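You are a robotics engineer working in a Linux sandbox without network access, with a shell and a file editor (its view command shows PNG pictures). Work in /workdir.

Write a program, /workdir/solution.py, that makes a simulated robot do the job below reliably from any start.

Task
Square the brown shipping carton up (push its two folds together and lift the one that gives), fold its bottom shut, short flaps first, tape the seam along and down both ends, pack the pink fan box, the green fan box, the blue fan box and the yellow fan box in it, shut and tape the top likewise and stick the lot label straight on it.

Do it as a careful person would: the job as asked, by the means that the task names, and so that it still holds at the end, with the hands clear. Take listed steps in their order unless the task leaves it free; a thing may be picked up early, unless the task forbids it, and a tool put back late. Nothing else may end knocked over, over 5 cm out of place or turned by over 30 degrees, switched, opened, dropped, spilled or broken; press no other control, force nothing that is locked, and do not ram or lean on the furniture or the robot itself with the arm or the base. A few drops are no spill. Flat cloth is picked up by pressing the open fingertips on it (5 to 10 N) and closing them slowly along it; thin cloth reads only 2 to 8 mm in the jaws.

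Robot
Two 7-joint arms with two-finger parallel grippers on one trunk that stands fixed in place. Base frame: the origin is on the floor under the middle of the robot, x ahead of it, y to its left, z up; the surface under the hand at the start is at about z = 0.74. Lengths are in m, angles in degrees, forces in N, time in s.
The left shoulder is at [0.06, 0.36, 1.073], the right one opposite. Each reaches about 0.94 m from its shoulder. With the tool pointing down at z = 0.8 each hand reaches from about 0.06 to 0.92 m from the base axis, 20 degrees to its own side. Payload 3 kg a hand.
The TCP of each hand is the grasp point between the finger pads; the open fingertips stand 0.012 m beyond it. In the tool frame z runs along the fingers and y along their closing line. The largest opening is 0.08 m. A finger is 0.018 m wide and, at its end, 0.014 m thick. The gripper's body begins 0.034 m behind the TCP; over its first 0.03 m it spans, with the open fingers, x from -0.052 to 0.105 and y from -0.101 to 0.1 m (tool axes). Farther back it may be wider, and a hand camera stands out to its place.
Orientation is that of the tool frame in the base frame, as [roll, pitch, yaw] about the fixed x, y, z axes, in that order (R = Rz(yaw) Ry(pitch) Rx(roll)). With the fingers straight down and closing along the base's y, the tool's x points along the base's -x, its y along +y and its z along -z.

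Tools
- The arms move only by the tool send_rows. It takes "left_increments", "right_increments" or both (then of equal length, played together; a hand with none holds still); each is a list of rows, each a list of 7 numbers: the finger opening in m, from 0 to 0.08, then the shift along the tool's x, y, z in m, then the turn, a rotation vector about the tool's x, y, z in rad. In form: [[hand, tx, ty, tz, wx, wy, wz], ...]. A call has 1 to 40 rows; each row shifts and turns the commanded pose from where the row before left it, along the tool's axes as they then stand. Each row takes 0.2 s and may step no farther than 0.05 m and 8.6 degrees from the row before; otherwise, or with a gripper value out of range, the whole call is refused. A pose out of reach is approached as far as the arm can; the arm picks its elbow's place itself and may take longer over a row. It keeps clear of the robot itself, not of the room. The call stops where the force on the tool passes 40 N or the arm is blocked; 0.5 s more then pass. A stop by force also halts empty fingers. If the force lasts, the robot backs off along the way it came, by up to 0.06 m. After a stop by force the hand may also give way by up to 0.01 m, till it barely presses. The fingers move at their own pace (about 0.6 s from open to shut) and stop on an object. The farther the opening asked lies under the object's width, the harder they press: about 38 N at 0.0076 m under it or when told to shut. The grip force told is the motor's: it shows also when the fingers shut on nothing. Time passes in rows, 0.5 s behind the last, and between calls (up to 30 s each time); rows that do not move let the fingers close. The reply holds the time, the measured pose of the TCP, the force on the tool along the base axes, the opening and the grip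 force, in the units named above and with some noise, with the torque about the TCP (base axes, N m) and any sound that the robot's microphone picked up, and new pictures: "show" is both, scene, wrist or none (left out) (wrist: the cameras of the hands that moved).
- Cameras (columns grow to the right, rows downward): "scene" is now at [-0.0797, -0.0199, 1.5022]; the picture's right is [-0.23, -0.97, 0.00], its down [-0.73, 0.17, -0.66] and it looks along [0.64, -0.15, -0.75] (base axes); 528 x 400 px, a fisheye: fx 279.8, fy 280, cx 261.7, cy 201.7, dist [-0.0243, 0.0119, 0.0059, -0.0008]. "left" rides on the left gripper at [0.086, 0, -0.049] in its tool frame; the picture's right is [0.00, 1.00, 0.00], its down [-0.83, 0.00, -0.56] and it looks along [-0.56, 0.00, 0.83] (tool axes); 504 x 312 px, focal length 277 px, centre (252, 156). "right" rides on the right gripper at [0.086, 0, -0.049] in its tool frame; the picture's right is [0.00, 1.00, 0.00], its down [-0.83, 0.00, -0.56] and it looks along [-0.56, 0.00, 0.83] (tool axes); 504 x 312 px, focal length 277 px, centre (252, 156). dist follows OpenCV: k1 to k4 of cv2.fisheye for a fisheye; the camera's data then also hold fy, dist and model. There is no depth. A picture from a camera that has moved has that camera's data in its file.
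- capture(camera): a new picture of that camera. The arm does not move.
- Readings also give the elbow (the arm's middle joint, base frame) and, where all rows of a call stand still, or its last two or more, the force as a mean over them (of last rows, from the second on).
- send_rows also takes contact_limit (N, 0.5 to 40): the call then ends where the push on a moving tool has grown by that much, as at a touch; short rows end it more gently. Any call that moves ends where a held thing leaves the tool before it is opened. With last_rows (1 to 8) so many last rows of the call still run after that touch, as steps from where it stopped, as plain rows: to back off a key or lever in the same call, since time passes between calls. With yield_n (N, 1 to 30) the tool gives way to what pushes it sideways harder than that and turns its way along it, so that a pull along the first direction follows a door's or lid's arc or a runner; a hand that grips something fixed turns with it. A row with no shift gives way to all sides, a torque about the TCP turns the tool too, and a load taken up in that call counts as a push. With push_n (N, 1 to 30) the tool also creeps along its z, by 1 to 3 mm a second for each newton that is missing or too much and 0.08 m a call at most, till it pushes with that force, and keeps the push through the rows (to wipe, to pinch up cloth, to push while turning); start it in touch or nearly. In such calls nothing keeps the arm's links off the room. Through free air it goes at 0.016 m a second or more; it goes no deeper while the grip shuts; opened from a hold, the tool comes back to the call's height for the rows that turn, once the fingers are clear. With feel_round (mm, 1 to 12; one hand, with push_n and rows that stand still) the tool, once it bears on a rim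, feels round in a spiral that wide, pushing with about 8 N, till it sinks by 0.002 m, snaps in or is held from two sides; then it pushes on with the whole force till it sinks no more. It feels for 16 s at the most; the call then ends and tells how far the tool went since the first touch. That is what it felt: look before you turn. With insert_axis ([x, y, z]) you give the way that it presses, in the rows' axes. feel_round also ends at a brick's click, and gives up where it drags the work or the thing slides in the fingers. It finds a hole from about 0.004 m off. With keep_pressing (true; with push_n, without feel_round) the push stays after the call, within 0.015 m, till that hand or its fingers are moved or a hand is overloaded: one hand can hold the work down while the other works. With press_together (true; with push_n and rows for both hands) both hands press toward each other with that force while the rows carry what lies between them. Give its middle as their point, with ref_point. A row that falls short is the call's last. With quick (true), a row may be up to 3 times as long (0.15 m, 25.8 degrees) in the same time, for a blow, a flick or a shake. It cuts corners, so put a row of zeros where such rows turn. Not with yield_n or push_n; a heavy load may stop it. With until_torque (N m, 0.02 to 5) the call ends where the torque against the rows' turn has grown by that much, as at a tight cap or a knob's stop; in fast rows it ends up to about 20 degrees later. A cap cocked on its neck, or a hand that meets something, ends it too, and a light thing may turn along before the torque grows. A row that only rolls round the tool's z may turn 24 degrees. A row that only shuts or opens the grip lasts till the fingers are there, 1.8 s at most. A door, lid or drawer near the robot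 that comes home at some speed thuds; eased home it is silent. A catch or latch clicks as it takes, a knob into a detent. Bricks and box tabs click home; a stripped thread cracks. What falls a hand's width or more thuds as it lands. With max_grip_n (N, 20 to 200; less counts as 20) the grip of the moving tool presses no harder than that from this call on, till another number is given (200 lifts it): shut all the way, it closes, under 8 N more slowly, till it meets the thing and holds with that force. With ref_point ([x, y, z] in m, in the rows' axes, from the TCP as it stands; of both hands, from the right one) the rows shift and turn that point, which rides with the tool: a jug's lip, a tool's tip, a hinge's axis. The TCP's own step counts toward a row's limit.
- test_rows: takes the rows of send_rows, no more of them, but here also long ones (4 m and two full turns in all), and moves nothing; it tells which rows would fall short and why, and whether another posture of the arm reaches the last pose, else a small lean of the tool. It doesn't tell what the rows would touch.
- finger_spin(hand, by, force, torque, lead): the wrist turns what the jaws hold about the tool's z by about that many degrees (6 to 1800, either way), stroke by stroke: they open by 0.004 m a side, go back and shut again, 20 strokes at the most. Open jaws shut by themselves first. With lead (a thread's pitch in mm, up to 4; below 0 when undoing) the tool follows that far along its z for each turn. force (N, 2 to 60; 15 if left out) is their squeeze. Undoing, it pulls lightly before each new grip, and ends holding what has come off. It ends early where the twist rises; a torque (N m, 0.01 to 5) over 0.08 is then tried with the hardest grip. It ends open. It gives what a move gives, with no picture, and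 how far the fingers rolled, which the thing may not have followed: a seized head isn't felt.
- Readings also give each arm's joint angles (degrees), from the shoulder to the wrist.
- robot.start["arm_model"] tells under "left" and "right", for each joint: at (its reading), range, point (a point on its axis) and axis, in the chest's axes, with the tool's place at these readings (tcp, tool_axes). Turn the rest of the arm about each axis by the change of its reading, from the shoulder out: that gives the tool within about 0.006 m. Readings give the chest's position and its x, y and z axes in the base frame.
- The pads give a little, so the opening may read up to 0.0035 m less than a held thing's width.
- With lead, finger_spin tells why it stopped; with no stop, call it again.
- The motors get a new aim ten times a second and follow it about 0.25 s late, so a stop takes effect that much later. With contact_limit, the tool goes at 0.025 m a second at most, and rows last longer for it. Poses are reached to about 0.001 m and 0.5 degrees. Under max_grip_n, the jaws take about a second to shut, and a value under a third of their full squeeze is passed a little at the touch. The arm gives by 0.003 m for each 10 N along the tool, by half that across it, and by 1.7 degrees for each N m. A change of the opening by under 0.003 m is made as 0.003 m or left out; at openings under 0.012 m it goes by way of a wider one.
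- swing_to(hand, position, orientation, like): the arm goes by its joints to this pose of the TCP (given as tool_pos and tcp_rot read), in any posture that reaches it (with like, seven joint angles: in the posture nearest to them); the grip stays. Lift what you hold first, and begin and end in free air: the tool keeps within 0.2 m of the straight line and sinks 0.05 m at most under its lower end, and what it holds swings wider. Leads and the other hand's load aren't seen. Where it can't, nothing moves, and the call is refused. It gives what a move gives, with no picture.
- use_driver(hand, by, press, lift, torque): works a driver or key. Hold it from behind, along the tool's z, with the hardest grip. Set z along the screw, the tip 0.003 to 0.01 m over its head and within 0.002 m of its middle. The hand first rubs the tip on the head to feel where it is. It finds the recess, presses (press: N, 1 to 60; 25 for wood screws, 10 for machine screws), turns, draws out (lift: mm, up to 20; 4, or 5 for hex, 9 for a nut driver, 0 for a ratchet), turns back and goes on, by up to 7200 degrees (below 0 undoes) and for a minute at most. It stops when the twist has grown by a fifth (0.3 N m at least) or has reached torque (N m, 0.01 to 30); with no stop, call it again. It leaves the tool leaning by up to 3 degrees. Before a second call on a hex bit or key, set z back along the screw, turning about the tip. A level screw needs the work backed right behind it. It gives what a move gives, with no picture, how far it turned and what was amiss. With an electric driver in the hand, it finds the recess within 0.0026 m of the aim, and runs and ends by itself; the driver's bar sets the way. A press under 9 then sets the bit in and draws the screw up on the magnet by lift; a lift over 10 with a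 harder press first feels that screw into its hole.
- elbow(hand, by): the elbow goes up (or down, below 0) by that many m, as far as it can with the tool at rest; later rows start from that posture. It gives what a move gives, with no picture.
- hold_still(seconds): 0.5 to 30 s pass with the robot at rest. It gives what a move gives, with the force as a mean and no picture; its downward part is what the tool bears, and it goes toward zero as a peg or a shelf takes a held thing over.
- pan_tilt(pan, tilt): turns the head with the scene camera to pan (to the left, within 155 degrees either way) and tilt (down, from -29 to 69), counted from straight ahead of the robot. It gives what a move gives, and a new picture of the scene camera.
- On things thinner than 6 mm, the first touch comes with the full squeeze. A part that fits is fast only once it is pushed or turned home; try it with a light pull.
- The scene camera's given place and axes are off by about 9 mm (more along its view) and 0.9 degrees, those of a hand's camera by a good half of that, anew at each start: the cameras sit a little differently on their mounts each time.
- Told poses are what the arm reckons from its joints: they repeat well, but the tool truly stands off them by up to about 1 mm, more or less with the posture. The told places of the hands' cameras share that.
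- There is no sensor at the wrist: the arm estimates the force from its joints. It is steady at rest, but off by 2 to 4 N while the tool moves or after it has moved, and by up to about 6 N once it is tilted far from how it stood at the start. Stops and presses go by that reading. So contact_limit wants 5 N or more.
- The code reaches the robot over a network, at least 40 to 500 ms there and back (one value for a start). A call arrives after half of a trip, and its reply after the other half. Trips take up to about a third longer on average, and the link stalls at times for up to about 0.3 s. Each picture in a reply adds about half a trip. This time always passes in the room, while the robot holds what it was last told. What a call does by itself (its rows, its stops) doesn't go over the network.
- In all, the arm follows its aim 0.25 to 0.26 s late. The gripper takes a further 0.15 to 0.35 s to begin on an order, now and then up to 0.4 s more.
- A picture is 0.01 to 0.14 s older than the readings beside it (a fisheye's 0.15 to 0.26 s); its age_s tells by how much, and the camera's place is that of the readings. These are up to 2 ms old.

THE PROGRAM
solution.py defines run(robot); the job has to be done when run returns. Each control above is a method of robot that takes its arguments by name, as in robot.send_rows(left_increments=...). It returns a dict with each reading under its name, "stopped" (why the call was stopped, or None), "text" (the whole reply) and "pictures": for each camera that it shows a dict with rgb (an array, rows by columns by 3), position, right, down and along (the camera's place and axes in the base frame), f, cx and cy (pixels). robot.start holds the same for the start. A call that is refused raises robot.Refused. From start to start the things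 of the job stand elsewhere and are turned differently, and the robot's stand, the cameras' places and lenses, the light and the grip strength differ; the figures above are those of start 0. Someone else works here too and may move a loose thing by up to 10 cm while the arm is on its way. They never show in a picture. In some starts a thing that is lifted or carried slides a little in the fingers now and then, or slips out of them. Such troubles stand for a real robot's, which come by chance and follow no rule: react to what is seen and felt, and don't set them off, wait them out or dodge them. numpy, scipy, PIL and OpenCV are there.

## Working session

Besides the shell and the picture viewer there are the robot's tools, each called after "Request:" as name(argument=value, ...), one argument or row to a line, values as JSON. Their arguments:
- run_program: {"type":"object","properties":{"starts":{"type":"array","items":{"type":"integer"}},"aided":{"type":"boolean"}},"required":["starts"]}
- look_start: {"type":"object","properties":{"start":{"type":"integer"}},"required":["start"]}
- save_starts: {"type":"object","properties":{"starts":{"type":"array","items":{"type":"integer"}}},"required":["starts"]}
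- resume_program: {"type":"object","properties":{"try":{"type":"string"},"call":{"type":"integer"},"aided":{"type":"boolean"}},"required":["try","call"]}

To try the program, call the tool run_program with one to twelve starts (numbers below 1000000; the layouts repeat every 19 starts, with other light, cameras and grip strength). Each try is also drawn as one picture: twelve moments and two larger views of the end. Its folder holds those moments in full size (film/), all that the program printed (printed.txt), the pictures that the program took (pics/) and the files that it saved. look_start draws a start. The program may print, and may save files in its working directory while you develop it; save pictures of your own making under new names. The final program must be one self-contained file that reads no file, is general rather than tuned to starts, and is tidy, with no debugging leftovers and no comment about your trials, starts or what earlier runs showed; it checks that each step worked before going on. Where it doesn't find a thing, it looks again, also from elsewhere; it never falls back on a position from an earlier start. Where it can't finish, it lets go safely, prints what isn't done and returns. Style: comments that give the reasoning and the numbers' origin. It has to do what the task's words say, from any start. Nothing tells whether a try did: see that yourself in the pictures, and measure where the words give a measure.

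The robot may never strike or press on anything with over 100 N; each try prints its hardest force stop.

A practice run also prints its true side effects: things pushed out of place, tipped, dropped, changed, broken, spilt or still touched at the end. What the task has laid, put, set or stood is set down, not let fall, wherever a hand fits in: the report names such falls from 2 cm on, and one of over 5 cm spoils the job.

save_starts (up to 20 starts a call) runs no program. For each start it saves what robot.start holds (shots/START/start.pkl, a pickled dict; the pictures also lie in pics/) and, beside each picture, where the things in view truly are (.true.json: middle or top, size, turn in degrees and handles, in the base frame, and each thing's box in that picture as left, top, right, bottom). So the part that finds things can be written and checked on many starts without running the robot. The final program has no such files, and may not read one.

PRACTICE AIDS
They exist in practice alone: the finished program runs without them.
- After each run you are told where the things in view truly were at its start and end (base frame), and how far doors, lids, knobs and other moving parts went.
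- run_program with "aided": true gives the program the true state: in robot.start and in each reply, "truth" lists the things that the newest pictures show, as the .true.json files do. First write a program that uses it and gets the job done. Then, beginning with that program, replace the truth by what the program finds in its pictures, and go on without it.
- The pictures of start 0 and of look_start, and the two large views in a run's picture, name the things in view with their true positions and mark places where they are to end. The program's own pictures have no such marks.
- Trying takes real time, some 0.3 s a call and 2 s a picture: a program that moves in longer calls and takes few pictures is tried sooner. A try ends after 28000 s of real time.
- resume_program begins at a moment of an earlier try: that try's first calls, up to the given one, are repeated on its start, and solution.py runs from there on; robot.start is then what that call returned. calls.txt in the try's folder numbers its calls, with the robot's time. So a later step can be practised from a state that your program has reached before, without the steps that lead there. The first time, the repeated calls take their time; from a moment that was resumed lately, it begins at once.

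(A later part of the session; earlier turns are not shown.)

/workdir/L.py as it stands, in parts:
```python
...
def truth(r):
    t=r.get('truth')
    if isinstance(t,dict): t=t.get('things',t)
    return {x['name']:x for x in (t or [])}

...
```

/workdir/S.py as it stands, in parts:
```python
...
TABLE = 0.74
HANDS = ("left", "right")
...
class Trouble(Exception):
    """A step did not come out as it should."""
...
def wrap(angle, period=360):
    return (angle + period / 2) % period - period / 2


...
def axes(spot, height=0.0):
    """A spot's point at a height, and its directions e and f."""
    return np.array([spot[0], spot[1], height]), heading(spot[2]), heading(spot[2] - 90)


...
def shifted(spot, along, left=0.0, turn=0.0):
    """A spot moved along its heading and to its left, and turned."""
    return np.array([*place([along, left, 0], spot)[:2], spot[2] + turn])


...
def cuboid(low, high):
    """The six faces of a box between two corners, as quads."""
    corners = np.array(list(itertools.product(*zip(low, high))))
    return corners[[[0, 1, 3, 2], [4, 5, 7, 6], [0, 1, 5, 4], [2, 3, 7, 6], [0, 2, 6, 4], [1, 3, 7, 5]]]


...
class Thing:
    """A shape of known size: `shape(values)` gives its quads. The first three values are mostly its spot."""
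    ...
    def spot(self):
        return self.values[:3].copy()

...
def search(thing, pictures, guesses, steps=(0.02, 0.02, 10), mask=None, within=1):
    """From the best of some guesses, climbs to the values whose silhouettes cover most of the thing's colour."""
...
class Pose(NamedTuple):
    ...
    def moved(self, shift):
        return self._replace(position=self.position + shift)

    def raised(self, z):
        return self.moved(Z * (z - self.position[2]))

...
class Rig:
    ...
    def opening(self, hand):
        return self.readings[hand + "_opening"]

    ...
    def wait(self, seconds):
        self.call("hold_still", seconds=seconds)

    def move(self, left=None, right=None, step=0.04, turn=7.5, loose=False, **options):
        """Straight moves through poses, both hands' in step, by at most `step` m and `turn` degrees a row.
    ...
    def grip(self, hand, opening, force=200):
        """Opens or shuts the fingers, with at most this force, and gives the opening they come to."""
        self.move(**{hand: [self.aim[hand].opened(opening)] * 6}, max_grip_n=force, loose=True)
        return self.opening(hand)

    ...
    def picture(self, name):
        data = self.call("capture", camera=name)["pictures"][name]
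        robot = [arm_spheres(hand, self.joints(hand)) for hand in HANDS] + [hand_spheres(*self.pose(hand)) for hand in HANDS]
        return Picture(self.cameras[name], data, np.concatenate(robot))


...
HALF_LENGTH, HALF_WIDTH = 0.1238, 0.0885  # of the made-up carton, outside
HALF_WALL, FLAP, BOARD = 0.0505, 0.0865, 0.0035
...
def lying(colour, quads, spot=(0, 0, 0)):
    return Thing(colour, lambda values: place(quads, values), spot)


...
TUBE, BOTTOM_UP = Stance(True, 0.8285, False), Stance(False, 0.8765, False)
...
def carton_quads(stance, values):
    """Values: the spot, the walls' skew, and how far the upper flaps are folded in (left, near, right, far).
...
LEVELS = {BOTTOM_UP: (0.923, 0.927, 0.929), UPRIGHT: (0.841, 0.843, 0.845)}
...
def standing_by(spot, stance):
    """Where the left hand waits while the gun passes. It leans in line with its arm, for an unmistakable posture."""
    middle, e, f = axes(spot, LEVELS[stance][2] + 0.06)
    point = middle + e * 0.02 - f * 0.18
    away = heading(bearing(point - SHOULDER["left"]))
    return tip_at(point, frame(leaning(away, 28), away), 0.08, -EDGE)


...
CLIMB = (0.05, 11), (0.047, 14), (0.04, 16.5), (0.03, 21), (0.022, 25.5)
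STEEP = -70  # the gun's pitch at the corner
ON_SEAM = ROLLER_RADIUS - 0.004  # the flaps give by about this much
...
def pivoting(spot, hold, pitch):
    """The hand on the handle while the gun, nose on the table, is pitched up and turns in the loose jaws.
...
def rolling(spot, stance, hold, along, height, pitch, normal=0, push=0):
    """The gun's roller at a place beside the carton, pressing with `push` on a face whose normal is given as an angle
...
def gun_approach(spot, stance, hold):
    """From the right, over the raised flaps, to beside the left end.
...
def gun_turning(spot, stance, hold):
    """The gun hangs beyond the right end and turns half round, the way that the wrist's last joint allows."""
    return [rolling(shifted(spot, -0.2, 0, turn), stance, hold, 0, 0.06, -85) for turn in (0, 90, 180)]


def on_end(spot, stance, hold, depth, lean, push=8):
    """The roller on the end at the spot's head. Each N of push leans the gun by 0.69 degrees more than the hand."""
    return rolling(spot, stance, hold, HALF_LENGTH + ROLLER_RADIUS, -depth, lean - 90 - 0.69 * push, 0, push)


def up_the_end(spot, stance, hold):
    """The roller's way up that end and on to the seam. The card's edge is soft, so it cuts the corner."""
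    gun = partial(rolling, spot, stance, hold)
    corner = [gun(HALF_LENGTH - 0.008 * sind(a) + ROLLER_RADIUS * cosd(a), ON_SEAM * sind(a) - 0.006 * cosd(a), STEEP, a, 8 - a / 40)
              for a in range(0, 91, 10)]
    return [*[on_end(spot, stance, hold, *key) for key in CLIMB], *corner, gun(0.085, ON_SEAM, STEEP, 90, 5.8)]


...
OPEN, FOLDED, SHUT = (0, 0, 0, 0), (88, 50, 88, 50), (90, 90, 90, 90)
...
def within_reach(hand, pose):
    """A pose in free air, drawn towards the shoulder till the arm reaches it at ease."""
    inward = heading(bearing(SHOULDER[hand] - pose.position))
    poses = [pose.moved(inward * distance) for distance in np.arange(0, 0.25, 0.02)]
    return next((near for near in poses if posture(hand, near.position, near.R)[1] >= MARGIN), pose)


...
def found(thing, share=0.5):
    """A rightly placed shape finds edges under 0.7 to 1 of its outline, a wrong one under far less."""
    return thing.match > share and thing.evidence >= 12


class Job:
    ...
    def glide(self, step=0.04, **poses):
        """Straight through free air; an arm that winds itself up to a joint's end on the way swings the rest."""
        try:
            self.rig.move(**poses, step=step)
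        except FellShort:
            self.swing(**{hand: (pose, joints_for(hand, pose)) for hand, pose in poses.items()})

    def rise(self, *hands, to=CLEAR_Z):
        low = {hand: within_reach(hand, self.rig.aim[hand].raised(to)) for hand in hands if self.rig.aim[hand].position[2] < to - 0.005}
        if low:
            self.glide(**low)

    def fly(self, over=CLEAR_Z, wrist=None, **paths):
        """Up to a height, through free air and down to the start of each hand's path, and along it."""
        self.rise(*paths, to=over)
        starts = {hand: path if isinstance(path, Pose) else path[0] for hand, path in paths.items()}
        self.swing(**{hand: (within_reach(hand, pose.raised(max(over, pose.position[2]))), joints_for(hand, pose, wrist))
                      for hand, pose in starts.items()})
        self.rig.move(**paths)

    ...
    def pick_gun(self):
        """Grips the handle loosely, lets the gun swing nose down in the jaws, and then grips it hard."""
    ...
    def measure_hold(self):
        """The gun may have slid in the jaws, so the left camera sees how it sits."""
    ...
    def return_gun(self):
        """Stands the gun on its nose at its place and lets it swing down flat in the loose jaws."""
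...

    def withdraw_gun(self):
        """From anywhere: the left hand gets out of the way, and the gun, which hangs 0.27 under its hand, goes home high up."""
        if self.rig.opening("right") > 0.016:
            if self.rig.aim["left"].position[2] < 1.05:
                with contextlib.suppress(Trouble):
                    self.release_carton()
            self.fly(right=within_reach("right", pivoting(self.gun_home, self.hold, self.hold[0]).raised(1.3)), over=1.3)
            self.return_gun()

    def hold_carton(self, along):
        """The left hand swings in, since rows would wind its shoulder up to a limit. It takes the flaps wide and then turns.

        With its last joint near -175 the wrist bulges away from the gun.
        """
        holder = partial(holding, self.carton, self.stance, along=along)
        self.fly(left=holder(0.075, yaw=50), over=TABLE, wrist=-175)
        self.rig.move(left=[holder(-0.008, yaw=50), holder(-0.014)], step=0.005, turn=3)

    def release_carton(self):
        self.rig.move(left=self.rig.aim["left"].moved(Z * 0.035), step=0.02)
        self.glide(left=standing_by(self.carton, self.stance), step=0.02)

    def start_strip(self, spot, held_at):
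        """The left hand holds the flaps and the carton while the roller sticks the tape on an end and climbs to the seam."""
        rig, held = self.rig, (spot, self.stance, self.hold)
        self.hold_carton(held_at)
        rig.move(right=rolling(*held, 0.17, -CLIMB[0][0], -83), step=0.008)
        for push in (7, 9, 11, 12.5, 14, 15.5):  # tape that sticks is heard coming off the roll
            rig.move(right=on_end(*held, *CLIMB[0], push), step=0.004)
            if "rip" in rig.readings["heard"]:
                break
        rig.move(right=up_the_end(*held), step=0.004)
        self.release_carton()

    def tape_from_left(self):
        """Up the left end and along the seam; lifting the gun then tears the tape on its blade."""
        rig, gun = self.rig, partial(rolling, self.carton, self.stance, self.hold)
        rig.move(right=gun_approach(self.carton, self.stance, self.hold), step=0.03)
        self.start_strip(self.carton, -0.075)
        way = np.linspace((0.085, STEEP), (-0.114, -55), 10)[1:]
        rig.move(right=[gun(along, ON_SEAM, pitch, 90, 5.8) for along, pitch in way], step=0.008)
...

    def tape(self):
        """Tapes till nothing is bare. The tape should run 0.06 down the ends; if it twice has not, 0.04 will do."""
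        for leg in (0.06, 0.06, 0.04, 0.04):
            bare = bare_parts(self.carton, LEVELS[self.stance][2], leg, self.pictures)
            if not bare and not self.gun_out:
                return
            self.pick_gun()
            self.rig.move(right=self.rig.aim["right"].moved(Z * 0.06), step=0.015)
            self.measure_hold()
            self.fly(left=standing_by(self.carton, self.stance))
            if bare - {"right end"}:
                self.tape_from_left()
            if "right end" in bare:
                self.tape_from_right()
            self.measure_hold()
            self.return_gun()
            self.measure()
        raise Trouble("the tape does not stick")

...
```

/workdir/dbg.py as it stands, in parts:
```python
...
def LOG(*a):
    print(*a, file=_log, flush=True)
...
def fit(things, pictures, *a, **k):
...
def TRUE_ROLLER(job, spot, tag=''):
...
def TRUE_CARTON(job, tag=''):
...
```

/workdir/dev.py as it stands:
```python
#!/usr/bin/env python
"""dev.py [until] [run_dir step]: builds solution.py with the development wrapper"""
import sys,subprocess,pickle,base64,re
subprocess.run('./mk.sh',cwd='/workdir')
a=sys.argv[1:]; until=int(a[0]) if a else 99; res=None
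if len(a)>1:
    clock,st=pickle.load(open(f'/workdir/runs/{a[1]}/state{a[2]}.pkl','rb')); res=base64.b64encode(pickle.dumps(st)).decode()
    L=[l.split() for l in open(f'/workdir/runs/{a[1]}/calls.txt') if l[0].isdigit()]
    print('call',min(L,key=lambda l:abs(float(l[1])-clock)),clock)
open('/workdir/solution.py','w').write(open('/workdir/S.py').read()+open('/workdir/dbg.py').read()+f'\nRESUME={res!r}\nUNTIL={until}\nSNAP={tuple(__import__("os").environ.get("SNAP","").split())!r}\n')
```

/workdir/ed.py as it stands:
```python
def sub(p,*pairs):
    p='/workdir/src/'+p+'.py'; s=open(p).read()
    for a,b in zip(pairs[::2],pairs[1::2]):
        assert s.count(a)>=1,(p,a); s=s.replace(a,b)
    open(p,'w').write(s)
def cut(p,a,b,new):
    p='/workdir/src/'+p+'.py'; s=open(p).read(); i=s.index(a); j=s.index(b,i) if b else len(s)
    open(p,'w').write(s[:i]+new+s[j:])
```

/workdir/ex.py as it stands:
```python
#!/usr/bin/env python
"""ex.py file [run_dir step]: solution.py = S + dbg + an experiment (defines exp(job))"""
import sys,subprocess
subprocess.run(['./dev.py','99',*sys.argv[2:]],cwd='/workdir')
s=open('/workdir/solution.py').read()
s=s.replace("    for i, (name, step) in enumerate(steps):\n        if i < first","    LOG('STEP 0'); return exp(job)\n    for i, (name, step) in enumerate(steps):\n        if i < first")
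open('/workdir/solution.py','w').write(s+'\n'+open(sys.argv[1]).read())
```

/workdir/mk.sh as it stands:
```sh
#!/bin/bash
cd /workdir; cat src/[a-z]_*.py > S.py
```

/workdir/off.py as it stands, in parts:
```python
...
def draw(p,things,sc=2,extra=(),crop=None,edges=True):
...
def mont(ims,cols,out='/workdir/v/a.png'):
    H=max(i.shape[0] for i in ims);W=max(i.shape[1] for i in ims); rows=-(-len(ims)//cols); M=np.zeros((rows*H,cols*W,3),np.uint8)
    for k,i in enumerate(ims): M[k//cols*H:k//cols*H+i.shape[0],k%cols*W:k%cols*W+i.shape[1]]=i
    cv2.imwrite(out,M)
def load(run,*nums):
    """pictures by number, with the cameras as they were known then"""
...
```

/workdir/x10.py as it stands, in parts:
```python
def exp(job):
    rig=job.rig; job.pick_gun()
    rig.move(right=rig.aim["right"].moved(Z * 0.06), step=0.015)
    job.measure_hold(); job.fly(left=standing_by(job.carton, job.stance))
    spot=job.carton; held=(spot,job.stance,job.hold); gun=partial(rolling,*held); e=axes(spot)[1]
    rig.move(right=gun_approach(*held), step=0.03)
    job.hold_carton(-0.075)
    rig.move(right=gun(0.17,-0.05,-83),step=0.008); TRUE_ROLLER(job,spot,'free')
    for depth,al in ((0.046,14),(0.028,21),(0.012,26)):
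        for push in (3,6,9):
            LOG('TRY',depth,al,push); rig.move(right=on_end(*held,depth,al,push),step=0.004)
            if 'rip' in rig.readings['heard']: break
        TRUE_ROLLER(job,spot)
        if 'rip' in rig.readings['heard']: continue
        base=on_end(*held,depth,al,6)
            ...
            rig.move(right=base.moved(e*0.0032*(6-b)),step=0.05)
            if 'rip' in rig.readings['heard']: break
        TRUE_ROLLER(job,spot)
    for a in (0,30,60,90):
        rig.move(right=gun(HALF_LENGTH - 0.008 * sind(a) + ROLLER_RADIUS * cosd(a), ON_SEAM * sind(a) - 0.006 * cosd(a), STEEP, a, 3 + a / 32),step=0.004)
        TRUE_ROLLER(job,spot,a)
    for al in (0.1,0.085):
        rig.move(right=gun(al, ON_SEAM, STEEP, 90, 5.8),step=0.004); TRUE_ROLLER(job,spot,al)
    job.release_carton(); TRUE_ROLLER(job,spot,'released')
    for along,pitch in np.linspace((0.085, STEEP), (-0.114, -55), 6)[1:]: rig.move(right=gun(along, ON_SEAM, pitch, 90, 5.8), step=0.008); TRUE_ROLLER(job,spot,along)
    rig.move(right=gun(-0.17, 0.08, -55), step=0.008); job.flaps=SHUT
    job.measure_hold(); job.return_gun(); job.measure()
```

View /workdir/v/a.png

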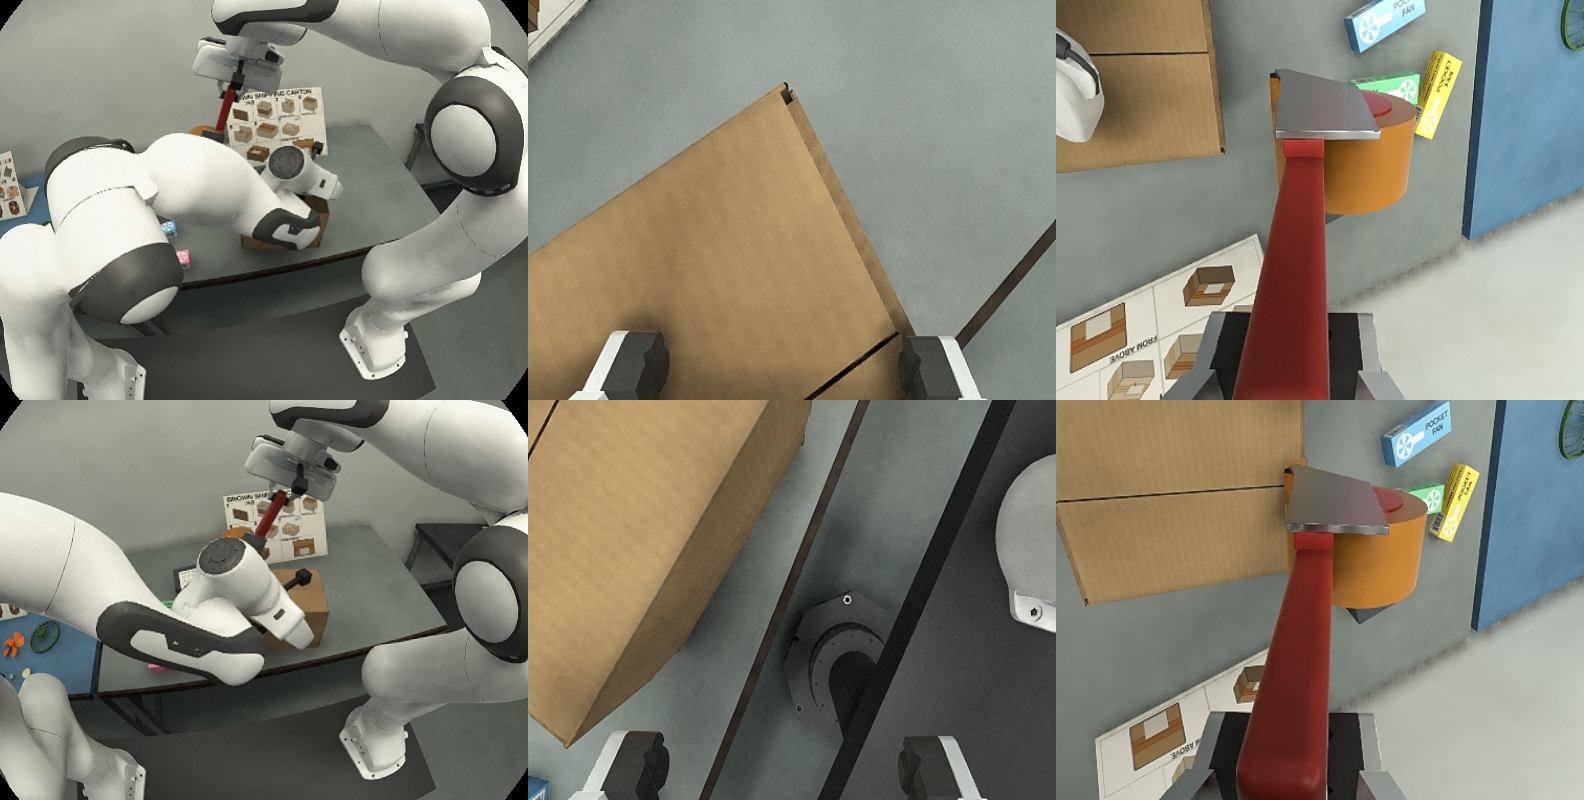

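```bash
cd /workdir; sed -n 1,100p src/d_things.py; sed -n 165,193p src/d_things.py
```

```text
# ---------------------------------------------------------------- the things' shapes (measured sizes)

TABLE_WIDTH = 1.24
HALF_LENGTH, HALF_WIDTH = 0.1238, 0.0885  # of the made-up carton, outside
HALF_WALL, FLAP, BOARD = 0.0505, 0.0865, 0.0035
FLAT_HALF_LENGTH, FLAT_HALF_WIDTH = 0.206, 0.1365
CREASE = 0.035  # the upper layer's middle crease lies this far from the flat carton's middle, towards e
BOX_HALF = np.array([0.065, 0.0225, 0.019])
BOX_COLOURS = ("pink", "green", "blue", "yellow")
LABEL_HALF, LABEL_Z = np.array([0.057, 0.038]), 0.815

FLAT_CARTON = np.concatenate([
    cuboid((-FLAT_HALF_LENGTH, -HALF_WALL, TABLE), (FLAT_HALF_LENGTH, HALF_WALL, TABLE + 0.009)),
    cuboid((-CREASE, -FLAT_HALF_WIDTH, TABLE), (0.202, FLAT_HALF_WIDTH, TABLE + BOARD)),
    cuboid((-0.202, -0.1335, TABLE + 0.004), (0.202, 0.1335, TABLE + 0.009)),
    cuboid((-0.202, -FLAT_HALF_WIDTH, TABLE + 0.0095), (CREASE, FLAT_HALF_WIDTH, TABLE + 0.013))])
FAN_BOX = cuboid(-BOX_HALF, BOX_HALF) + Z * (TABLE + BOX_HALF[2])
# The label's heading runs from its loose end to the back of the feeder.
LABEL = cuboid((*-LABEL_HALF, LABEL_Z), (*LABEL_HALF, LABEL_Z))[4:5]
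FEEDER = cuboid((-0.028, -0.06, TABLE), (0.085, 0.06, LABEL_Z))
# The leaflet's board leans back from its foot.
LEAFLET = np.array([[(0, -0.21, TABLE), (0, 0.21, TABLE), (0.13, 0.21, 1.005), (0.13, -0.21, 1.005)]])
# The gun (handle, roll and tape) lies on its side, heading from handle to nose; its frame's origin is GUN_Z high.
ROLL = np.array([0.036, 0.0105, 0])
GUN = np.concatenate([cuboid((-0.152, -0.0258, -0.015), (-0.0265, -0.0062, 0.015)), drum(*ROLL[:2], 0.054, -0.024, 0.024),
                      [[(0.084, 0.035, -0.024), (0.084, 0.035, 0.024), (0.131, -0.056, 0.024), (0.131, -0.056, -0.024)]]])
GUN_Z = 0.769


def lying(colour, quads, spot=(0, 0, 0)):
    return Thing(colour, lambda values: place(quads, values), spot)


def carried(colour, quads, pose, holding, values, spread):
    """A thing in a hand; `holding(values)` gives the hand's pose in the thing's own frame."""
    def shape(values):
        hand = holding(values)
        return (quads - hand.position) @ hand.R @ pose.R.T + pose.position

    return Thing(colour, shape, values, spread)


class Stance(NamedTuple):
    """How the made-up carton stands: on a long wall or not, the height of its middle, and if the lower end is shut."""
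    on_wall: bool
    height: float
    shut: bool


TUBE, BOTTOM_UP = Stance(True, 0.8285, False), Stance(False, 0.8765, False)
ON_SIDE, UPRIGHT = Stance(True, 0.8285, True), Stance(False, 0.792, True)


def carton_quads(stance, values):
    """Values: the spot, the walls' skew, and how far the upper flaps are folded in (left, near, right, far).

    On a long wall, the upper flaps point at the robot and a positive skew leans the top to the right.
    """
    skew, flaps, half = values[3], values[4:], Z * HALF_WALL
    corners = np.array([(u * HALF_LENGTH + v * HALF_WIDTH * sind(skew), v * HALF_WIDTH * cosd(skew), 0)
                        for u, v in ((1, -1), (1, 1), (-1, 1), (-1, -1))])
    quads = []
    for i, (a, b, angle) in enumerate(zip(corners, np.roll(corners, -1, 0), flaps)):
        quads.append([a - half, b - half, b + half, a + half])
        along = unit(b - a)
        for up, fold in ((Z, angle), (-Z, 90 * stance.shut)):
            hinge = up * (HALF_WALL + BOARD / 2 * sind(fold) - (0 if i % 2 else BOARD))
            p, q = a + hinge + along * BOARD, b + hinge - along * BOARD
            tip = FLAP * (up * cosd(fold) + np.array([-along[1], along[0], 0]) * sind(fold))
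            quads.append([p, q, q + tip, p + tip])
    if stance.on_wall:
        return place(np.array(quads) @ rot(X, 90), values) + Z * (TABLE + HALF_WIDTH * cosd(skew))
    return place(quads, values) + Z * stance.height


def made_up(stance, spot, flaps=(0, 0, 0, 0), skew=0):
    return Thing("card", lambda values: carton_quads(stance, values), (*spot, skew, *flaps), (0.05, 0.05, 20, 5, 8, 8, 8, 8))


# ---------------------------------------------------------------- finding them on the table

def find_table(picture):
    """The table's near left corner and its heading away from the robot.

    In front, the grey top ends in a dark band; on the left it ends where anything else begins.
    """
    top, dark = picture.mask("table") * picture.clear, (picture.bright < 0.5 * picture.grey_level) * picture.clear
    offsets = np.arange(0.15, 0.7, 0.002)

    def front(angle):
        points = grid((0, 0, angle), offsets, np.arange(-0.7, 0.3, 0.01), TABLE)
        both = picture.sample(top, points)[6:] * picture.sample(dark, points)[:-6]
        return np.convolve(both.sum(1), np.ones(5) / 5, "same")

    scores = {angle: front(angle) for angle in np.arange(-15, 15.1, 0.5)}
    angle = max(scores, key=lambda a: scores[a].max())
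    if scores[angle].max() < 20:
        raise Trouble("the table's edge was not found")
    """+1 if the dark crease on top of the flat carton lies on the side of its heading, else -1."""
    contrast = {1: 0.0, -1: 0.0}
    for picture, side in itertools.product(pictures, contrast):
        points = grid(spot, side * CREASE + np.arange(-0.014, 0.0141, 0.001), np.arange(-0.12, 0.12, 0.005), 0.753)
        seen = picture.sample(picture.clear * picture.mask("card"), points[[0, -1]]).min(0) > 0.9
        if seen.sum() > 10:
            profile = picture.sample(picture.bright, points)[:, seen].mean(1)
            contrast[side] += 1 - profile.min() / np.median(profile)
    return max(contrast, key=contrast.get)


def bare_parts(spot, top, leg, pictures):
    """Which of the seam and the ends, down to `leg`, lack tape. Its colour is 1.9 times as saturated as the card's.

    A highlight can bleach it in one picture, so each place counts with the picture that shows it best.
    """
    middle, e, f = axes(spot, top)
    places = [("seam", middle + e * along, Z) for along in np.linspace(-0.11, 0.11, 12)]
    places += [(f"{hand} end", middle + side * e * HALF_LENGTH - Z * depth, side * e)
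               for hand, side in SIDE.items() for depth in np.arange(0.013, leg, 0.019)]

    def taped(point, normal, picture):
        points = point + f * np.array([[-0.008], [0.008], [-0.055], [0.055]])
        if unit(picture.data["position"] - point) @ normal < 0.2 or picture.sample(picture.clear, points).min() < 1:
            return False
        saturation = picture.sample(abs(picture.chroma) / (picture.bright + 1), points)
        return saturation[:2].min() > 1.3 * saturation[2:].mean()

    return {part for part, *where in places if not any(taped(*where, picture) for picture in pictures)}
```

```bash
cd /workdir; cat > k60.py <<'E'
from off import *
import sys,time
run=sys.argv[1]; spot0=np.array(eval(sys.argv[2])); ims=[]
for nums in eval(sys.argv[3]):
    ps=load(run,*nums)
    T=[p.truth.get('brown shipping carton') for p in ps]; T=[t for t in T if t]
    for d in ((0,0,0),(0,-0.014,0),(0.008,0.015,-5),(-0.008,0.035,4)):
        th=Thing('card',lambda v:carton_quads(BOTTOM_UP._replace(shut=True),(*v,0,*SHUT)),shifted(spot0,*d),(0.02,0.02,5))
        t0=time.time(); search(th,ps,[th.values],(0.008,0.008,4)); s=th.values.copy(); fit([th],ps,(0.01,0.005,0.003))
        m,e,f=axes(th.spot); 
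        if T: dd=np.array(T[0]['centre'])-m; tr=(round(dd@e,4),round(dd@f-np.sign(dd@f)*0.0868,4),round(wrap(T[0]['yaw']-th.spot[2],180),1))
        else: tr=None
        print(nums,s,th.values,round(th.match,2),th.evidence,tr,round(time.time()-t0,2))
    ims+=[draw(p,[th],1) for p in ps]
mont(ims,3)
E
python k60.py 094_start3 "(0.4708,-0.1979,79.06)" "[(6,7),(9,10),(12,13)]"
```

```text
(6, 7) [ 0.4568 -0.1939 79.06  ] [ 0.4577 -0.1956 78.7575] 0.87 120 (np.float64(0.0001), np.float64(0.0024), np.float64(0.2)) 0.09
(6, 7) [ 0.4605 -0.1926 77.06  ] [ 0.4577 -0.1956 78.7343] 0.9 123 (np.float64(0.0001), np.float64(0.0024), np.float64(0.3)) 0.08
(6, 7) [ 0.4596 -0.1932 78.06  ] [ 0.4577 -0.1956 78.7612] 0.86 115 (np.float64(0.0002), np.float64(0.0024), np.float64(0.2)) 0.09
(6, 7) [ 0.4569 -0.1931 79.06  ] [ 0.4577 -0.1956 78.7342] 0.9 122 (np.float64(0.0001), np.float64(0.0024), np.float64(0.3)) 0.08
(9, 10) [ 0.4568 -0.1939 80.06  ] [ 0.4583 -0.1937 78.8898] 0.67 64 (np.float64(-0.0017), np.float64(0.0022), np.float64(0.1)) 0.07
(9, 10) [ 0.4605 -0.1926 77.06  ] [ 0.4583 -0.1937 78.8888] 0.68 64 (np.float64(-0.0017), np.float64(0.0022), np.float64(0.1)) 0.07
(9, 10) [ 0.4596 -0.1932 78.06  ] [ 0.4583 -0.1937 78.8877] 0.69 64 (np.float64(-0.0017), np.float64(0.0022), np.float64(0.1)) 0.08
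(9, 10) [ 0.4549 -0.1951 81.06  ] [ 0.4583 -0.1937 78.9046] 0.68 63 (np.float64(-0.0016), np.float64(0.0023), np.float64(0.1)) 0.07
(12, 13) [ 0.4588 -0.2019 77.06  ] [ 0.4578 -0.203  76.6546] 0.35 59 (np.float64(0.0042), np.float64(0.0048), np.float64(2.3)) 0.08
(12, 13) [ 0.4585 -0.2006 78.06  ] [ 0.4579 -0.203  76.7042] 0.36 59 (np.float64(0.0043), np.float64(0.0047), np.float64(2.3)) 0.08
(12, 13) [ 0.4576 -0.2032 77.06  ] [ 0.4578 -0.2031 76.6541] 0.36 58 (np.float64(0.0043), np.float64(0.0048), np.float64(2.3)) 0.08
(12, 13) [ 0.4589 -0.1991 79.06  ] [ 0.4624 -0.1945 79.1926] 0.39 72 (np.float64(-0.0014), np.float64(0.0022), np.float64(-0.2)) 0.1
```

View /workdir/v/a.png

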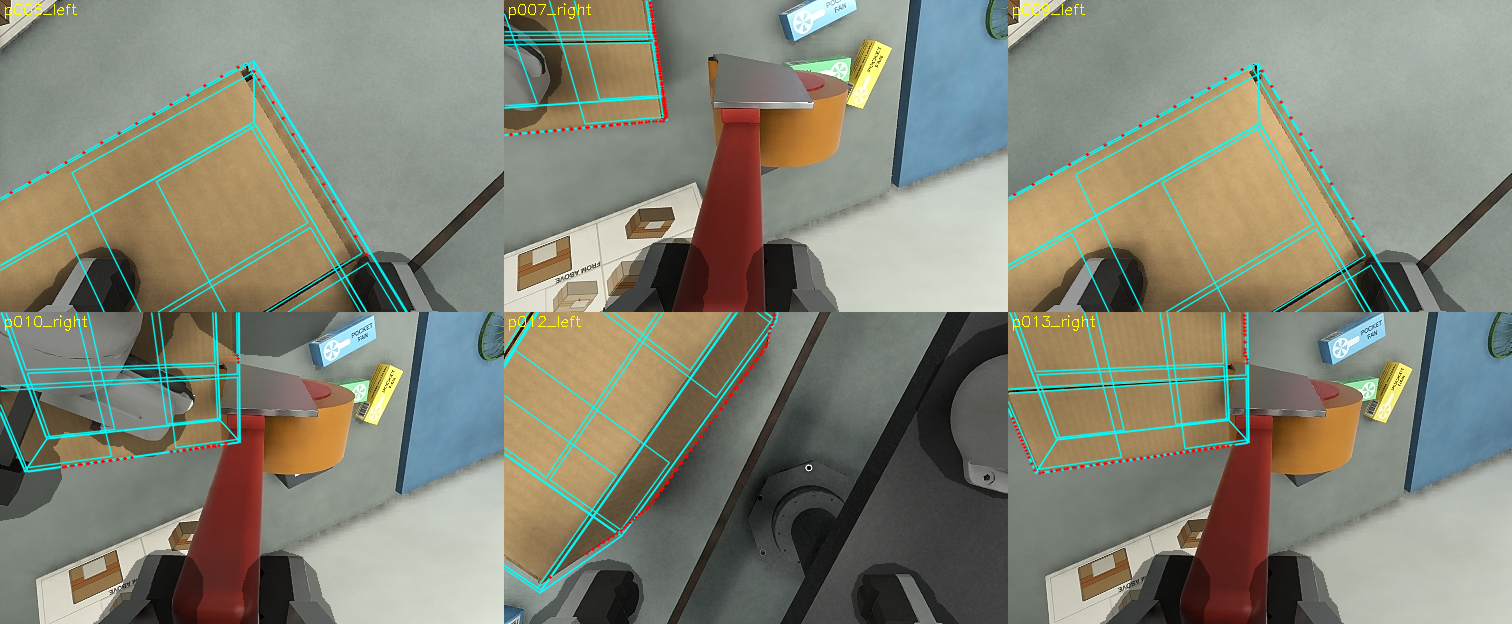

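```bash
cd /workdir; cat > e1.py <<'E'
from ed import *
sub('d_things','''FAN_BOX = cuboid''','''SHUT_CARTON = cuboid((-HALF_LENGTH, -FLAP, -2 * HALF_WALL), (HALF_LENGTH, FLAP, 0))  # under its top face
FAN_BOX = cuboid''')
cut('g_job','    def withdraw_gun(self):','    def tape(self):','''    def withdraw_gun(self):
        """From anywhere: the gun, which hangs 0.27 under its hand, goes home high up once the left hand is out of the way."""
        if self.rig.opening("right") > 0.016:
            self.rise("right", to=1.3)
            if self.rig.aim["left"].position[2] < 1.05:
                with contextlib.suppress(Trouble):
                    self.release_carton(0.08)  # flaps without tape spring up by 0.06
            self.fly(right=within_reach("right", pivoting(self.gun_home, self.hold, self.hold[0]).raised(1.3)), over=1.3)
            self.return_gun()

    def follow_carton(self, *cameras):
        """The empty carton sways or slides by up to 0.025 under the hands, and the tape takes only within 0.012 of the seam."""
        carton = lying("card", SHUT_CARTON + Z * LEVELS[self.stance][2], self.carton)
        pictures = [self.rig.picture(name) for name in cameras]
        search(carton, pictures, [carton.values], (0.008, 0.008, 4))
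        fit([carton], pictures, (0.01, 0.005, 0.003))
        if not found(carton):
            raise Trouble("the carton is not where it was")
        self.carton = carton.spot

    def hold_carton(self, along):
        """The left hand swings in, since rows would wind its shoulder up to a limit. It takes the flaps wide and then turns.

        With its last joint near -175 the wrist bulges away from the gun.
        """
        holder = partial(holding, self.carton, self.stance, along=along)
        self.fly(left=holder(0.075, yaw=50), over=TABLE, wrist=-175)
        self.rig.move(left=[holder(-0.008, yaw=50), holder(-0.012)], step=0.005, turn=3)
        self.follow_carton(*HANDS)

    def release_carton(self, height=0.025):
        self.rig.move(left=self.rig.aim["left"].raised(LEVELS[self.stance][2] + 0.015 + height), step=0.02)
        self.glide(left=standing_by(self.carton, self.stance), step=0.02)

    def start_strip(self, turn, held_at):
        """The left hand holds the flaps and the carton while the roller sticks the tape on an end and climbs to the seam."""
        rig = self.rig
        self.hold_carton(held_at)
        held = shifted(self.carton, 0, 0, turn), self.stance, self.hold
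        rig.move(right=rolling(*held, 0.17, -CLIMB[0][0], -83), step=0.008)
        for push in (7, 9, 11, 12.5, 14, 15.5):  # tape that sticks is heard coming off the roll
            rig.move(right=on_end(*held, *CLIMB[0], push), step=0.004)
            if "rip" in rig.readings["heard"]:
                break
        rig.move(right=up_the_end(*held), step=0.004)
        self.release_carton()

    def tape_from_left(self):
        """Up the left end and along the seam; lifting the gun then tears the tape on its blade."""
        rig = self.rig
        rig.move(right=gun_approach(self.carton, self.stance, self.hold), step=0.03)
        self.start_strip(0, -0.075)
        self.follow_carton("right")
        gun, way = partial(rolling, self.carton, self.stance, self.hold), np.linspace((0.085, STEEP), (-0.114, -55), 10)
        rig.move(right=[gun(along, ON_SEAM, pitch, 90, 5.8) for along, pitch in way], step=0.008)
        rig.move(right=gun(-0.17, 0.08, -55), step=0.008)
        self.flaps = SHUT

    def tape_from_right(self):
        """Up the right end and lapped over the first strip."""
        rig, turning = self.rig, gun_turning(self.carton, self.stance, self.hold)
        gun = partial(rolling, shifted(self.carton, 0, 0, 180), self.stance, self.hold)
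        rig.move(right=[*turning, gun(0.18, 0, -80)], step=0.02)
        self.start_strip(180, 0.06)
        rig.move(right=gun(0.085, 0.1, STEEP), step=0.008)
        rig.move(right=turning[::-1], step=0.02)

''')
E
python e1.py; sed -i 's/^    spot=job.carton; held=.*$/    held=(job.carton,job.stance,job.hold)/; s/^    job.hold_carton(-0.075)$/    job.hold_carton(-0.075); spot=job.carton; held=(spot,job.stance,job.hold); gun=partial(rolling,*held); e=axes(spot)[1]; TRUE_CARTON(job)/; s/job.release_carton(); TRUE_ROLLER/job.release_carton(); job.follow_carton("right"); TRUE_CARTON(job); TRUE_ROLLER/' x10.py; ./mk.sh; ./ex.py x10.py 085_start19 5
```

```text
call ['137', '319.7', 's', 'send_rows'] 319.7
```

Request:
resume_program(
  try="085_start19",
  call=137,
  aided=true,
)

```text
start 19: the program crashed; ended at 455 s after 98 calls; force stops 0; side effects: pk gun on the floor; pk carton front bottom is still touched; picture: runs/095_start19/film.png
truly, at the start (base frame, m): brown shipping carton middle [0.519, -0.296, 0.742], turned -88.0 degrees; pink fan box middle [0.613, -0.118, 0.759], turned -167.0 degrees; brown shipping carton inside top [0.474, -0.298, 0.828], turned -88.0 degrees; green fan box middle [0.51, -0.023, 0.759], turned 9.0 degrees; blue fan box middle [0.646, 0.09, 0.759], turned 178.0 degrees; yellow fan box middle [0.855, 0.087, 0.759], turned -49.0 degrees; lot label middle [0.762, -0.162, 0.815], turned -75.0 degrees; brown shipping carton back wall middle [0.526, -0.466, 0.752], turned to 178.0 degrees (shut 90.0, open 0.0); brown shipping carton back top flap middle [0.62, -0.462, 0.752], turned to 0.0 degrees (shut 90.0, open 0.0); brown shipping carton front top flap middle [0.612, -0.292, 0.742], turned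 to 0.0 degrees (shut 90.0, open 0.0); brown shipping carton left top flap middle [0.607, -0.257, 0.749], turned to 0.0 degrees (shut 90.0, open 0.0); brown shipping carton left wall middle [0.517, -0.261, 0.749], turned to 2.0 degrees (shut 90.0, open 0.0); brown shipping carton back bottom flap middle [0.432, -0.47, 0.752], turned to 0.0 degrees (shut 90.0, open 0.0); brown shipping carton front bottom flap middle [0.425, -0.3, 0.742], turned to 0.0 degrees (shut 90.0, open 0.0); brown shipping carton left bottom flap middle [0.427, -0.265, 0.749], turned to 0.0 degrees (shut 90.0, open 0.0); label feeder middle [0.787, -0.156, 0.777], turned -75.0 degrees
truly, at the end (base frame, m): brown shipping carton middle [0.276, -0.117, 0.792], turned -164.0 degrees; pink fan box middle [0.599, 0.199, 0.759], turned -180.0 degrees; brown shipping carton inside top [0.252, -0.202, 0.833], turned -164.0 degrees; green fan box middle [0.479, 0.052, 0.759], turned 90.0 degrees; blue fan box middle [0.646, 0.09, 0.759], turned 178.0 degrees; yellow fan box middle [0.855, 0.087, 0.759], turned -49.0 degrees; lot label middle [0.762, -0.162, 0.815], turned -75.0 degrees; brown shipping carton left wall middle [0.361, -0.18, 0.893], turned to 87.7 degrees (shut 90.0, open 0.0); brown shipping carton back bottom flap middle [0.227, -0.259, 0.86], turned to 44.8 degrees (shut 90.0, open 0.0); brown shipping carton left top flap middle [0.43, -0.18, 0.835], turned to 0.1 degrees (shut 90.0, open 0.0); brown shipping carton left bottom flap middle [0.299, -0.186, 0.89], turned to 91.1 degrees (shut 90.0, open 0.0); brown shipping carton front bottom flap middle [0.216, -0.146, 0.849], turned to 43.2 degrees (shut 90.0, open 0.0); brown shipping carton back wall middle [0.292, -0.288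, 0.812], turned to 92.3 degrees (shut 90.0, open 0.0)
truly, parts that move: brown shipping carton back wall turns from 90 (shut) to 0 (open) degrees: 178 at the start, 87.9 to 178 on the way, 92.3 at the end; brown shipping carton back top flap turns from 90 (shut) to 0 (open) degrees: 0 at the start, -0.4 to 0.9 on the way, 0.9 at the end; brown shipping carton front top flap turns from 90 (shut) to 0 (open) degrees: 0 at the start, 0 to 11.5 on the way, 1.3 at the end; brown shipping carton left top flap turns from 90 (shut) to 0 (open) degrees: 0 at the start, 0 to 0.1 on the way, 0.1 at the end; brown shipping carton left wall turns from 90 (shut) to 0 (open) degrees: 2 at the start, 2 to 92.1 on the way, 87.7 at the end; brown shipping carton back bottom flap turns from 90 (shut) to 0 (open) degrees: 0 at the start, 0 to 90.4 on the way, 44.8 at the end; brown shipping carton front bottom flap turns from 90 (shut) to 0 (open) degrees: 0 at the start, 0 to 90.4 on the way, 43.2 at the end; brown shipping carton left bottom flap turns from 90 (shut) to 0 (open) degrees: 0 at the start, 0 to 92.3 on the way, 91.1 at the end
Traceback (most recent call last):
  File "solution.py", line 2176, in run
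    LOG('STEP 0'); return exp(job)
                          ~~~^^^^^
  File "solution.py", line 2246, in exp
    job.measure_hold(); job.return_gun(); job.measure()
    ~~~~~~~~~~~~~~~~^^
  File "solution.py", line 1840, in measure_hold
    rig.move(**SHOWING, step=0.03)
    ~~~~~~~~^^^^^^^^^^^^^^^^^^^^^^
  File "solution.py", line 535, in move
    raise next((kinds[words] for words in kinds if words in stop), Trouble)(f"a move ended early ({stop})")
<run_path>.Dropped: a move ended early (stopped in row 4 (right hand): the held thing left the tool; the commanded pose is now the measured one)
```

```bash
cd /workdir; sed -n '/hold_carton/,$p' runs/095*/log.txt | sed 's/ J\[[^]]*\]//g' | cut -c1-170 | head -90; grep "FIT gun" runs/095*/log.txt | cut -c1-200
```

```text
  373.4 swing hold_carton>fly:1391 L [ 0.509 -0.268  1.018] F[-1  0 -2] o0.080   
  374.2 send_ hold_carton>fly:1393 L [ 0.51  -0.269  1.02 ] F[-1  0 -2] o0.080   
  379.0 send_ exp>hold_carton:1889 L [ 0.509 -0.272  0.944] F[ 0 -4 14] o0.079   
FIT card ['p005_l', 'p006_r'] [ 0.5179 -0.1972 68.5506] m0.86 n67 | true [0.438, -0.164, 0.875] -111.0 90 bbf=90.4 bw=91.0 fbf=90.4 ftf=11.4 lbf=92.1 ltf=0.0 lw=89.0 rbf=
     CARTON  along 0.0017 across 0.0003 z 0.875 yaw 0.4 tilt 90 bbf=90.4 fbf=90.4 ftf=11.4
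  382.4 send_ run>exp:2224 R [ 0.583 -0.04   1.151] F[ 0  0 -1] o0.022   
     ROLLER free along 0.1631 h -0.0518 across 0.0001 lean 5.6 side -0 [0.438, -0.164, 0.875] -111.0 90
TRY 0.046 14 3
  386.6 send_ run>exp:2227 R [ 0.558 -0.102  1.152] F[ 1  4 -4] o0.022   
TRY 0.046 14 6
  387.4 send_ run>exp:2227 R [ 0.559 -0.101  1.154] F[ 1  3 -4] o0.023   
TRY 0.046 14 9
  388.2 send_ run>exp:2227 R [ 0.559 -0.102  1.155] F[ 0  4 -4] o0.023   
     ROLLER  along 0.1370 h -0.0475 across 0.0035 lean 14.0 side 0 [0.438, -0.164, 0.875] -111.0 90
TAP 0.046 14 0 7
  389.7 send_ run>exp:2234 R [ 0.565 -0.084  1.153] F[ 0  1 -3] o0.022   
  390.5 send_ run>exp:2235 R [ 0.558 -0.104  1.153] F[ 1  3 -4] o0.023   
TAP 0.046 14 -3 9
  391.9 send_ run>exp:2234 R [ 0.568 -0.075  1.154] F[ 1  1 -4] o0.022   
  392.7 send_ run>exp:2235 R [ 0.556 -0.11   1.153] F[ 1  6 -3] o0.023   
TAP 0.046 14 -3 12
  394.5 send_ run>exp:2234 R [ 0.568 -0.075  1.153] F[ 0  0 -3] o0.022   
  395.4 send_ run>exp:2235 R [ 0.552 -0.119  1.154] F[ 2  4 -5] o0.024   
     ROLLER  along 0.1377 h -0.0512 across 0.0027 lean 17.7 side 0 [0.438, -0.164, 0.875] -111.0 90
TRY 0.028 21 3
  397.2 send_ run>exp:2227 R [ 0.546 -0.132  1.165] F[ 0  2 -3] o0.022   
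TRY 0.028 21 6
  398.0 send_ run>exp:2227 R [ 0.546 -0.131  1.167] F[ 2  3 -3] o0.022   
TRY 0.028 21 9
  398.9 send_ run>exp:2227 R [ 0.546 -0.131  1.167] F[ 1  4 -2] o0.023   
     ROLLER  along 0.1369 h -0.0362 across 0.0046 lean 20.1 side 1 [0.438, -0.164, 0.875] -111.0 90
TAP 0.028 21 0 7
  400.3 send_ run>exp:2234 R [ 0.553 -0.115  1.165] F[ 1  0 -4] o0.022   
  401.1 send_ run>exp:2235 R [ 0.546 -0.134  1.167] F[ 2  5 -2] o0.023   
TAP 0.028 21 -3 9
  402.5 send_ run>exp:2234 R [ 0.557 -0.106  1.166] F[ 1  0 -4] o0.022   
  403.3 send_ run>exp:2235 R [ 0.543 -0.14   1.166] F[ 2  4 -2] o0.023   
TAP 0.028 21 -3 12
  404.9 send_ run>exp:2234 R [ 0.556 -0.106  1.166] F[ 0  0 -2] o0.022   
  405.8 send_ run>exp:2235 R [ 0.54  -0.149  1.166] F[ 2  5 -1] o0.024   
     ROLLER  along 0.1397 h -0.0367 across 0.0071 lean 24.3 side 1 [0.438, -0.164, 0.875] -111.0 90
TRY 0.012 26 3
  407.2 send_ run>exp:2227 R [ 0.538 -0.153  1.174] F[-1  3 -1] o0.022   
TRY 0.012 26 6
  408.0 send_ run>exp:2227 R [ 0.538 -0.153  1.176] F[ 0  4 -2] o0.022   
TRY 0.012 26 9
  408.9 send_ run>exp:2227 R [ 0.539 -0.152  1.177] F[ 0  3 -2] o0.023   
     ROLLER  along 0.1361 h -0.0288 across 0.0059 lean 24.1 side 1 [0.438, -0.165, 0.875] -111.0 90
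TAP 0.012 26 0 7
  410.4 send_ run>exp:2234 R [ 0.545 -0.135  1.175] F[-1  1 -3] o0.022   
  411.2 send_ run>exp:2235 R [ 0.537 -0.156  1.176] F[ 0  6 -3] o0.022   
TAP 0.012 26 -3 9
  412.6 send_ run>exp:2234 R [ 0.548 -0.127  1.175] F[-1  0 -4] o0.022   
  413.5 send_ run>exp:2235 R [ 0.535 -0.162  1.176] F[ 1  4 -2] o0.023   
TAP 0.012 26 -3 12
  415.1 send_ run>exp:2234 R [ 0.549 -0.127  1.176] F[ 1 -1 -2] o0.022   
  416.0 send_ run>exp:2235 R [ 0.531 -0.169  1.177] F[ 1  4 -1] o0.023   
     ROLLER  along 0.1355 h -0.0258 across 0.0084 lean 27.5 side 2 [0.438, -0.165, 0.875] -111.0 90
  418.8 send_ run>exp:2239 R [ 0.544 -0.137  1.185] F[ 0  1 -4] o0.022   
     ROLLER 0 along 0.1359 h -0.0292 across 0.0077 lean 20.3 side 1 [0.438, -0.165, 0.875] -111.0 90
  420.2 send_ run>exp:2239 R [ 0.541 -0.144  1.188] F[ 1  4 -2] o0.022   
     ROLLER 30 along 0.1356 h -0.0241 across 0.0062 lean 21.9 side 1 [0.438, -0.165, 0.875] -111.0 90
  421.4 send_ run>exp:2239 R [ 0.539 -0.149  1.192] F[ 1  4 -3] o0.022   
     ROLLER 60 along 0.1371 h -0.0189 across 0.0063 lean 23.3 side 1 [0.438, -0.165, 0.875] -111.0 90
  422.6 send_ run>exp:2239 R [ 0.539 -0.15   1.196] F[ 1  4 -3] o0.022   
     ROLLER 90 along 0.1346 h -0.0150 across 0.0063 lean 22.9 side 1 [0.438, -0.165, 0.875] -111.0 90
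  424.2 send_ run>exp:2242 R [ 0.534 -0.164  1.197] F[ 1  4 -4] o0.023 rip  
     ROLLER 0.1 along 0.1349 h -0.0093 across 0.0079 lean 26.1 side 1 [0.438, -0.165, 0.875] -111.0 90
  425.9 send_ run>exp:2242 R [ 0.528 -0.179  1.197] F[ 1  5 -2] o0.024   
     ROLLER 0.085 along 0.1347 h -0.0041 across 0.0087 lean 29.3 side 2 [0.438, -0.165, 0.875] -111.0 90
  427.2 send_ exp>release_carton:1893 L [ 0.51  -0.269  0.971] F[-1  0 -2] o0.080   
  430.1 send_ release_carton>glide:1378 L [ 0.36  -0.115  1.007] F[ 2 -2  2] o0.080 snap  
FIT card ['p007_r'] [ 0.4264 -0.1808 38.1347] m0.62 n24 | true [0.371, -0.117, 0.862] -141.0 70 bbf=43.6 btf=-0.4 bw=91.6 fbf=24.8 ftf=11.2 lbf=91.9 ltf=0.0 lw=88.4 rbf=9
     CARTON  along -0.0036 across 0.0016 z 0.862 yaw 0.9 tilt 70 bbf=43.6 btf=-0.4 fbf=24.8
     ROLLER released along 0.1138 h -0.0116 across -0.0419 lean 25.1 side -9 [0.371, -0.116, 0.862] -141.0 70
  432.7 send_ run>exp:2244 R [ 0.508 -0.231  1.193] F[ 0  1 -3] o0.023   
     ROLLER 0.045200000000000004 along -0.0058 h -0.0348 across -0.0089 lean 11.7 side -2 [0.291, -0.152, 0.81] 169.0 95
  435.0 send_ run>exp:2244 R [ 0.488 -0.28   1.188] F[-1  1 -3] o0.023   
     ROLLER 0.005400000000000002 along -0.0457 h -0.0376 across -0.0078 lean 14.2 side -2 [0.29, -0.152, 0.809] 169.0 95
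  437.2 send_ run>exp:2244 R [ 0.468 -0.33   1.183] F[ 0  2 -3] o0.023   
     ROLLER -0.0344 along -0.0820 h -0.0401 across -0.0082 lean 17.6 side -2 [0.289, -0.151, 0.808] 169.0 95
  439.4 send_ run>exp:2244 R [ 0.449 -0.381  1.178] F[-1  1 -3] o0.023   
     ROLLER -0.0742 along -0.1215 h -0.0422 across -0.0097 lean 20.6 side -2 [0.288, -0.151, 0.807] 169.0 95
  441.6 send_ run>exp:2244 R [ 0.429 -0.43   1.17 ] F[-1  1 -4] o0.023   
     ROLLER -0.114 along -0.1598 h -0.0459 across -0.0083 lean 23.5 side -2 [0.287, -0.151, 0.806] 169.0 95
  444.8 send_ run>exp:2245 R [ 0.411 -0.475  1.25 ] F[ 0  2 -4] o0.023   
  448.6 send_ exp>measure_hold:1837 R [ 0.053 -0.348  1.21 ] F[ 5 -1 -1] o0.022   
  449.9 send_ rise>glide:1378 L [ 0.36  -0.115  1.102] F[-2  1 -5] o0.080   
  452.6 swing measure_hold>fly:1391 L [ 0.575 -0.064  1.146] F[-2  0  0] o0.080   
  453.4 send_ measure_hold>fly:1393 L [ 0.575 -0.064  1.146] F[-2  0 -1] o0.080   
FIT gun ['p000_r', 'p001_s'] [ 0.7416 -0.7129  7.4567] m0.92 n232 | true [0.74, -0.712, 0.769] 7.0 0 
FIT gun ['p002_r', 'p003_s'] [ 0.7407 -0.7124  8.1345] m0.88 n116 | true [0.74, -0.712, 0.769] 7.0 0 
FIT gun ['p004_l'] [88.0297 -0.1302  0.0025] m0.64 n79 | true [0.352, -0.298, 1.179] 96.0 93 TRUEHOLD 88.2 -0.1297 0.0015
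```

```bash
cd /workdir; cat > x14.py <<'E'
def exp(job):
    rig=job.rig; job.pick_gun()
    # seat the handle against the palm
    rig.grip("right",0,20)
    top=rig.aim["right"]
    for d in (0.004,0.008,0.012,0.016,0.02):
        try: rig.move(right=top.moved(top.R[:,2]*d),step=0.002,loose=True)
        except Trouble as t: LOG(t); break
    rig.grip("right",0)
    rig.move(right=top.moved(Z * 0.06), step=0.015)
    job.measure_hold(); job.fly(left=standing_by(job.carton, job.stance))
    rig.move(right=gun_approach(job.carton,job.stance,job.hold), step=0.03)
    job.hold_carton(-0.075); spot=job.carton; held=(spot,job.stance,job.hold); gun=partial(rolling,*held); TRUE_CARTON(job)
    rig.move(right=gun(0.17,-0.05,-83),step=0.008); TRUE_ROLLER(job,spot,'free'); rig.wait(0.6)
    for push in (2,5,8,12,16,20,24,28,32,36):
        LOG('TRY',push); rig.move(right=on_end(*held,0.046,13,push),step=0.004); heard=rig.readings['heard']
        rig.wait(0.6); LOG('   ',rig.opening('right'),rig.readings['right_wrist_torque'],rig.readings['right_contact_force'],rig.readings['left_contact_force'])
        TRUE_ROLLER(job,spot)
        if 'rip' in heard: break
    rig.picture('right')
E
./ex.py x14.py 085_start19 5
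```

```text
call ['137', '319.7', 's', 'send_rows'] 319.7
```

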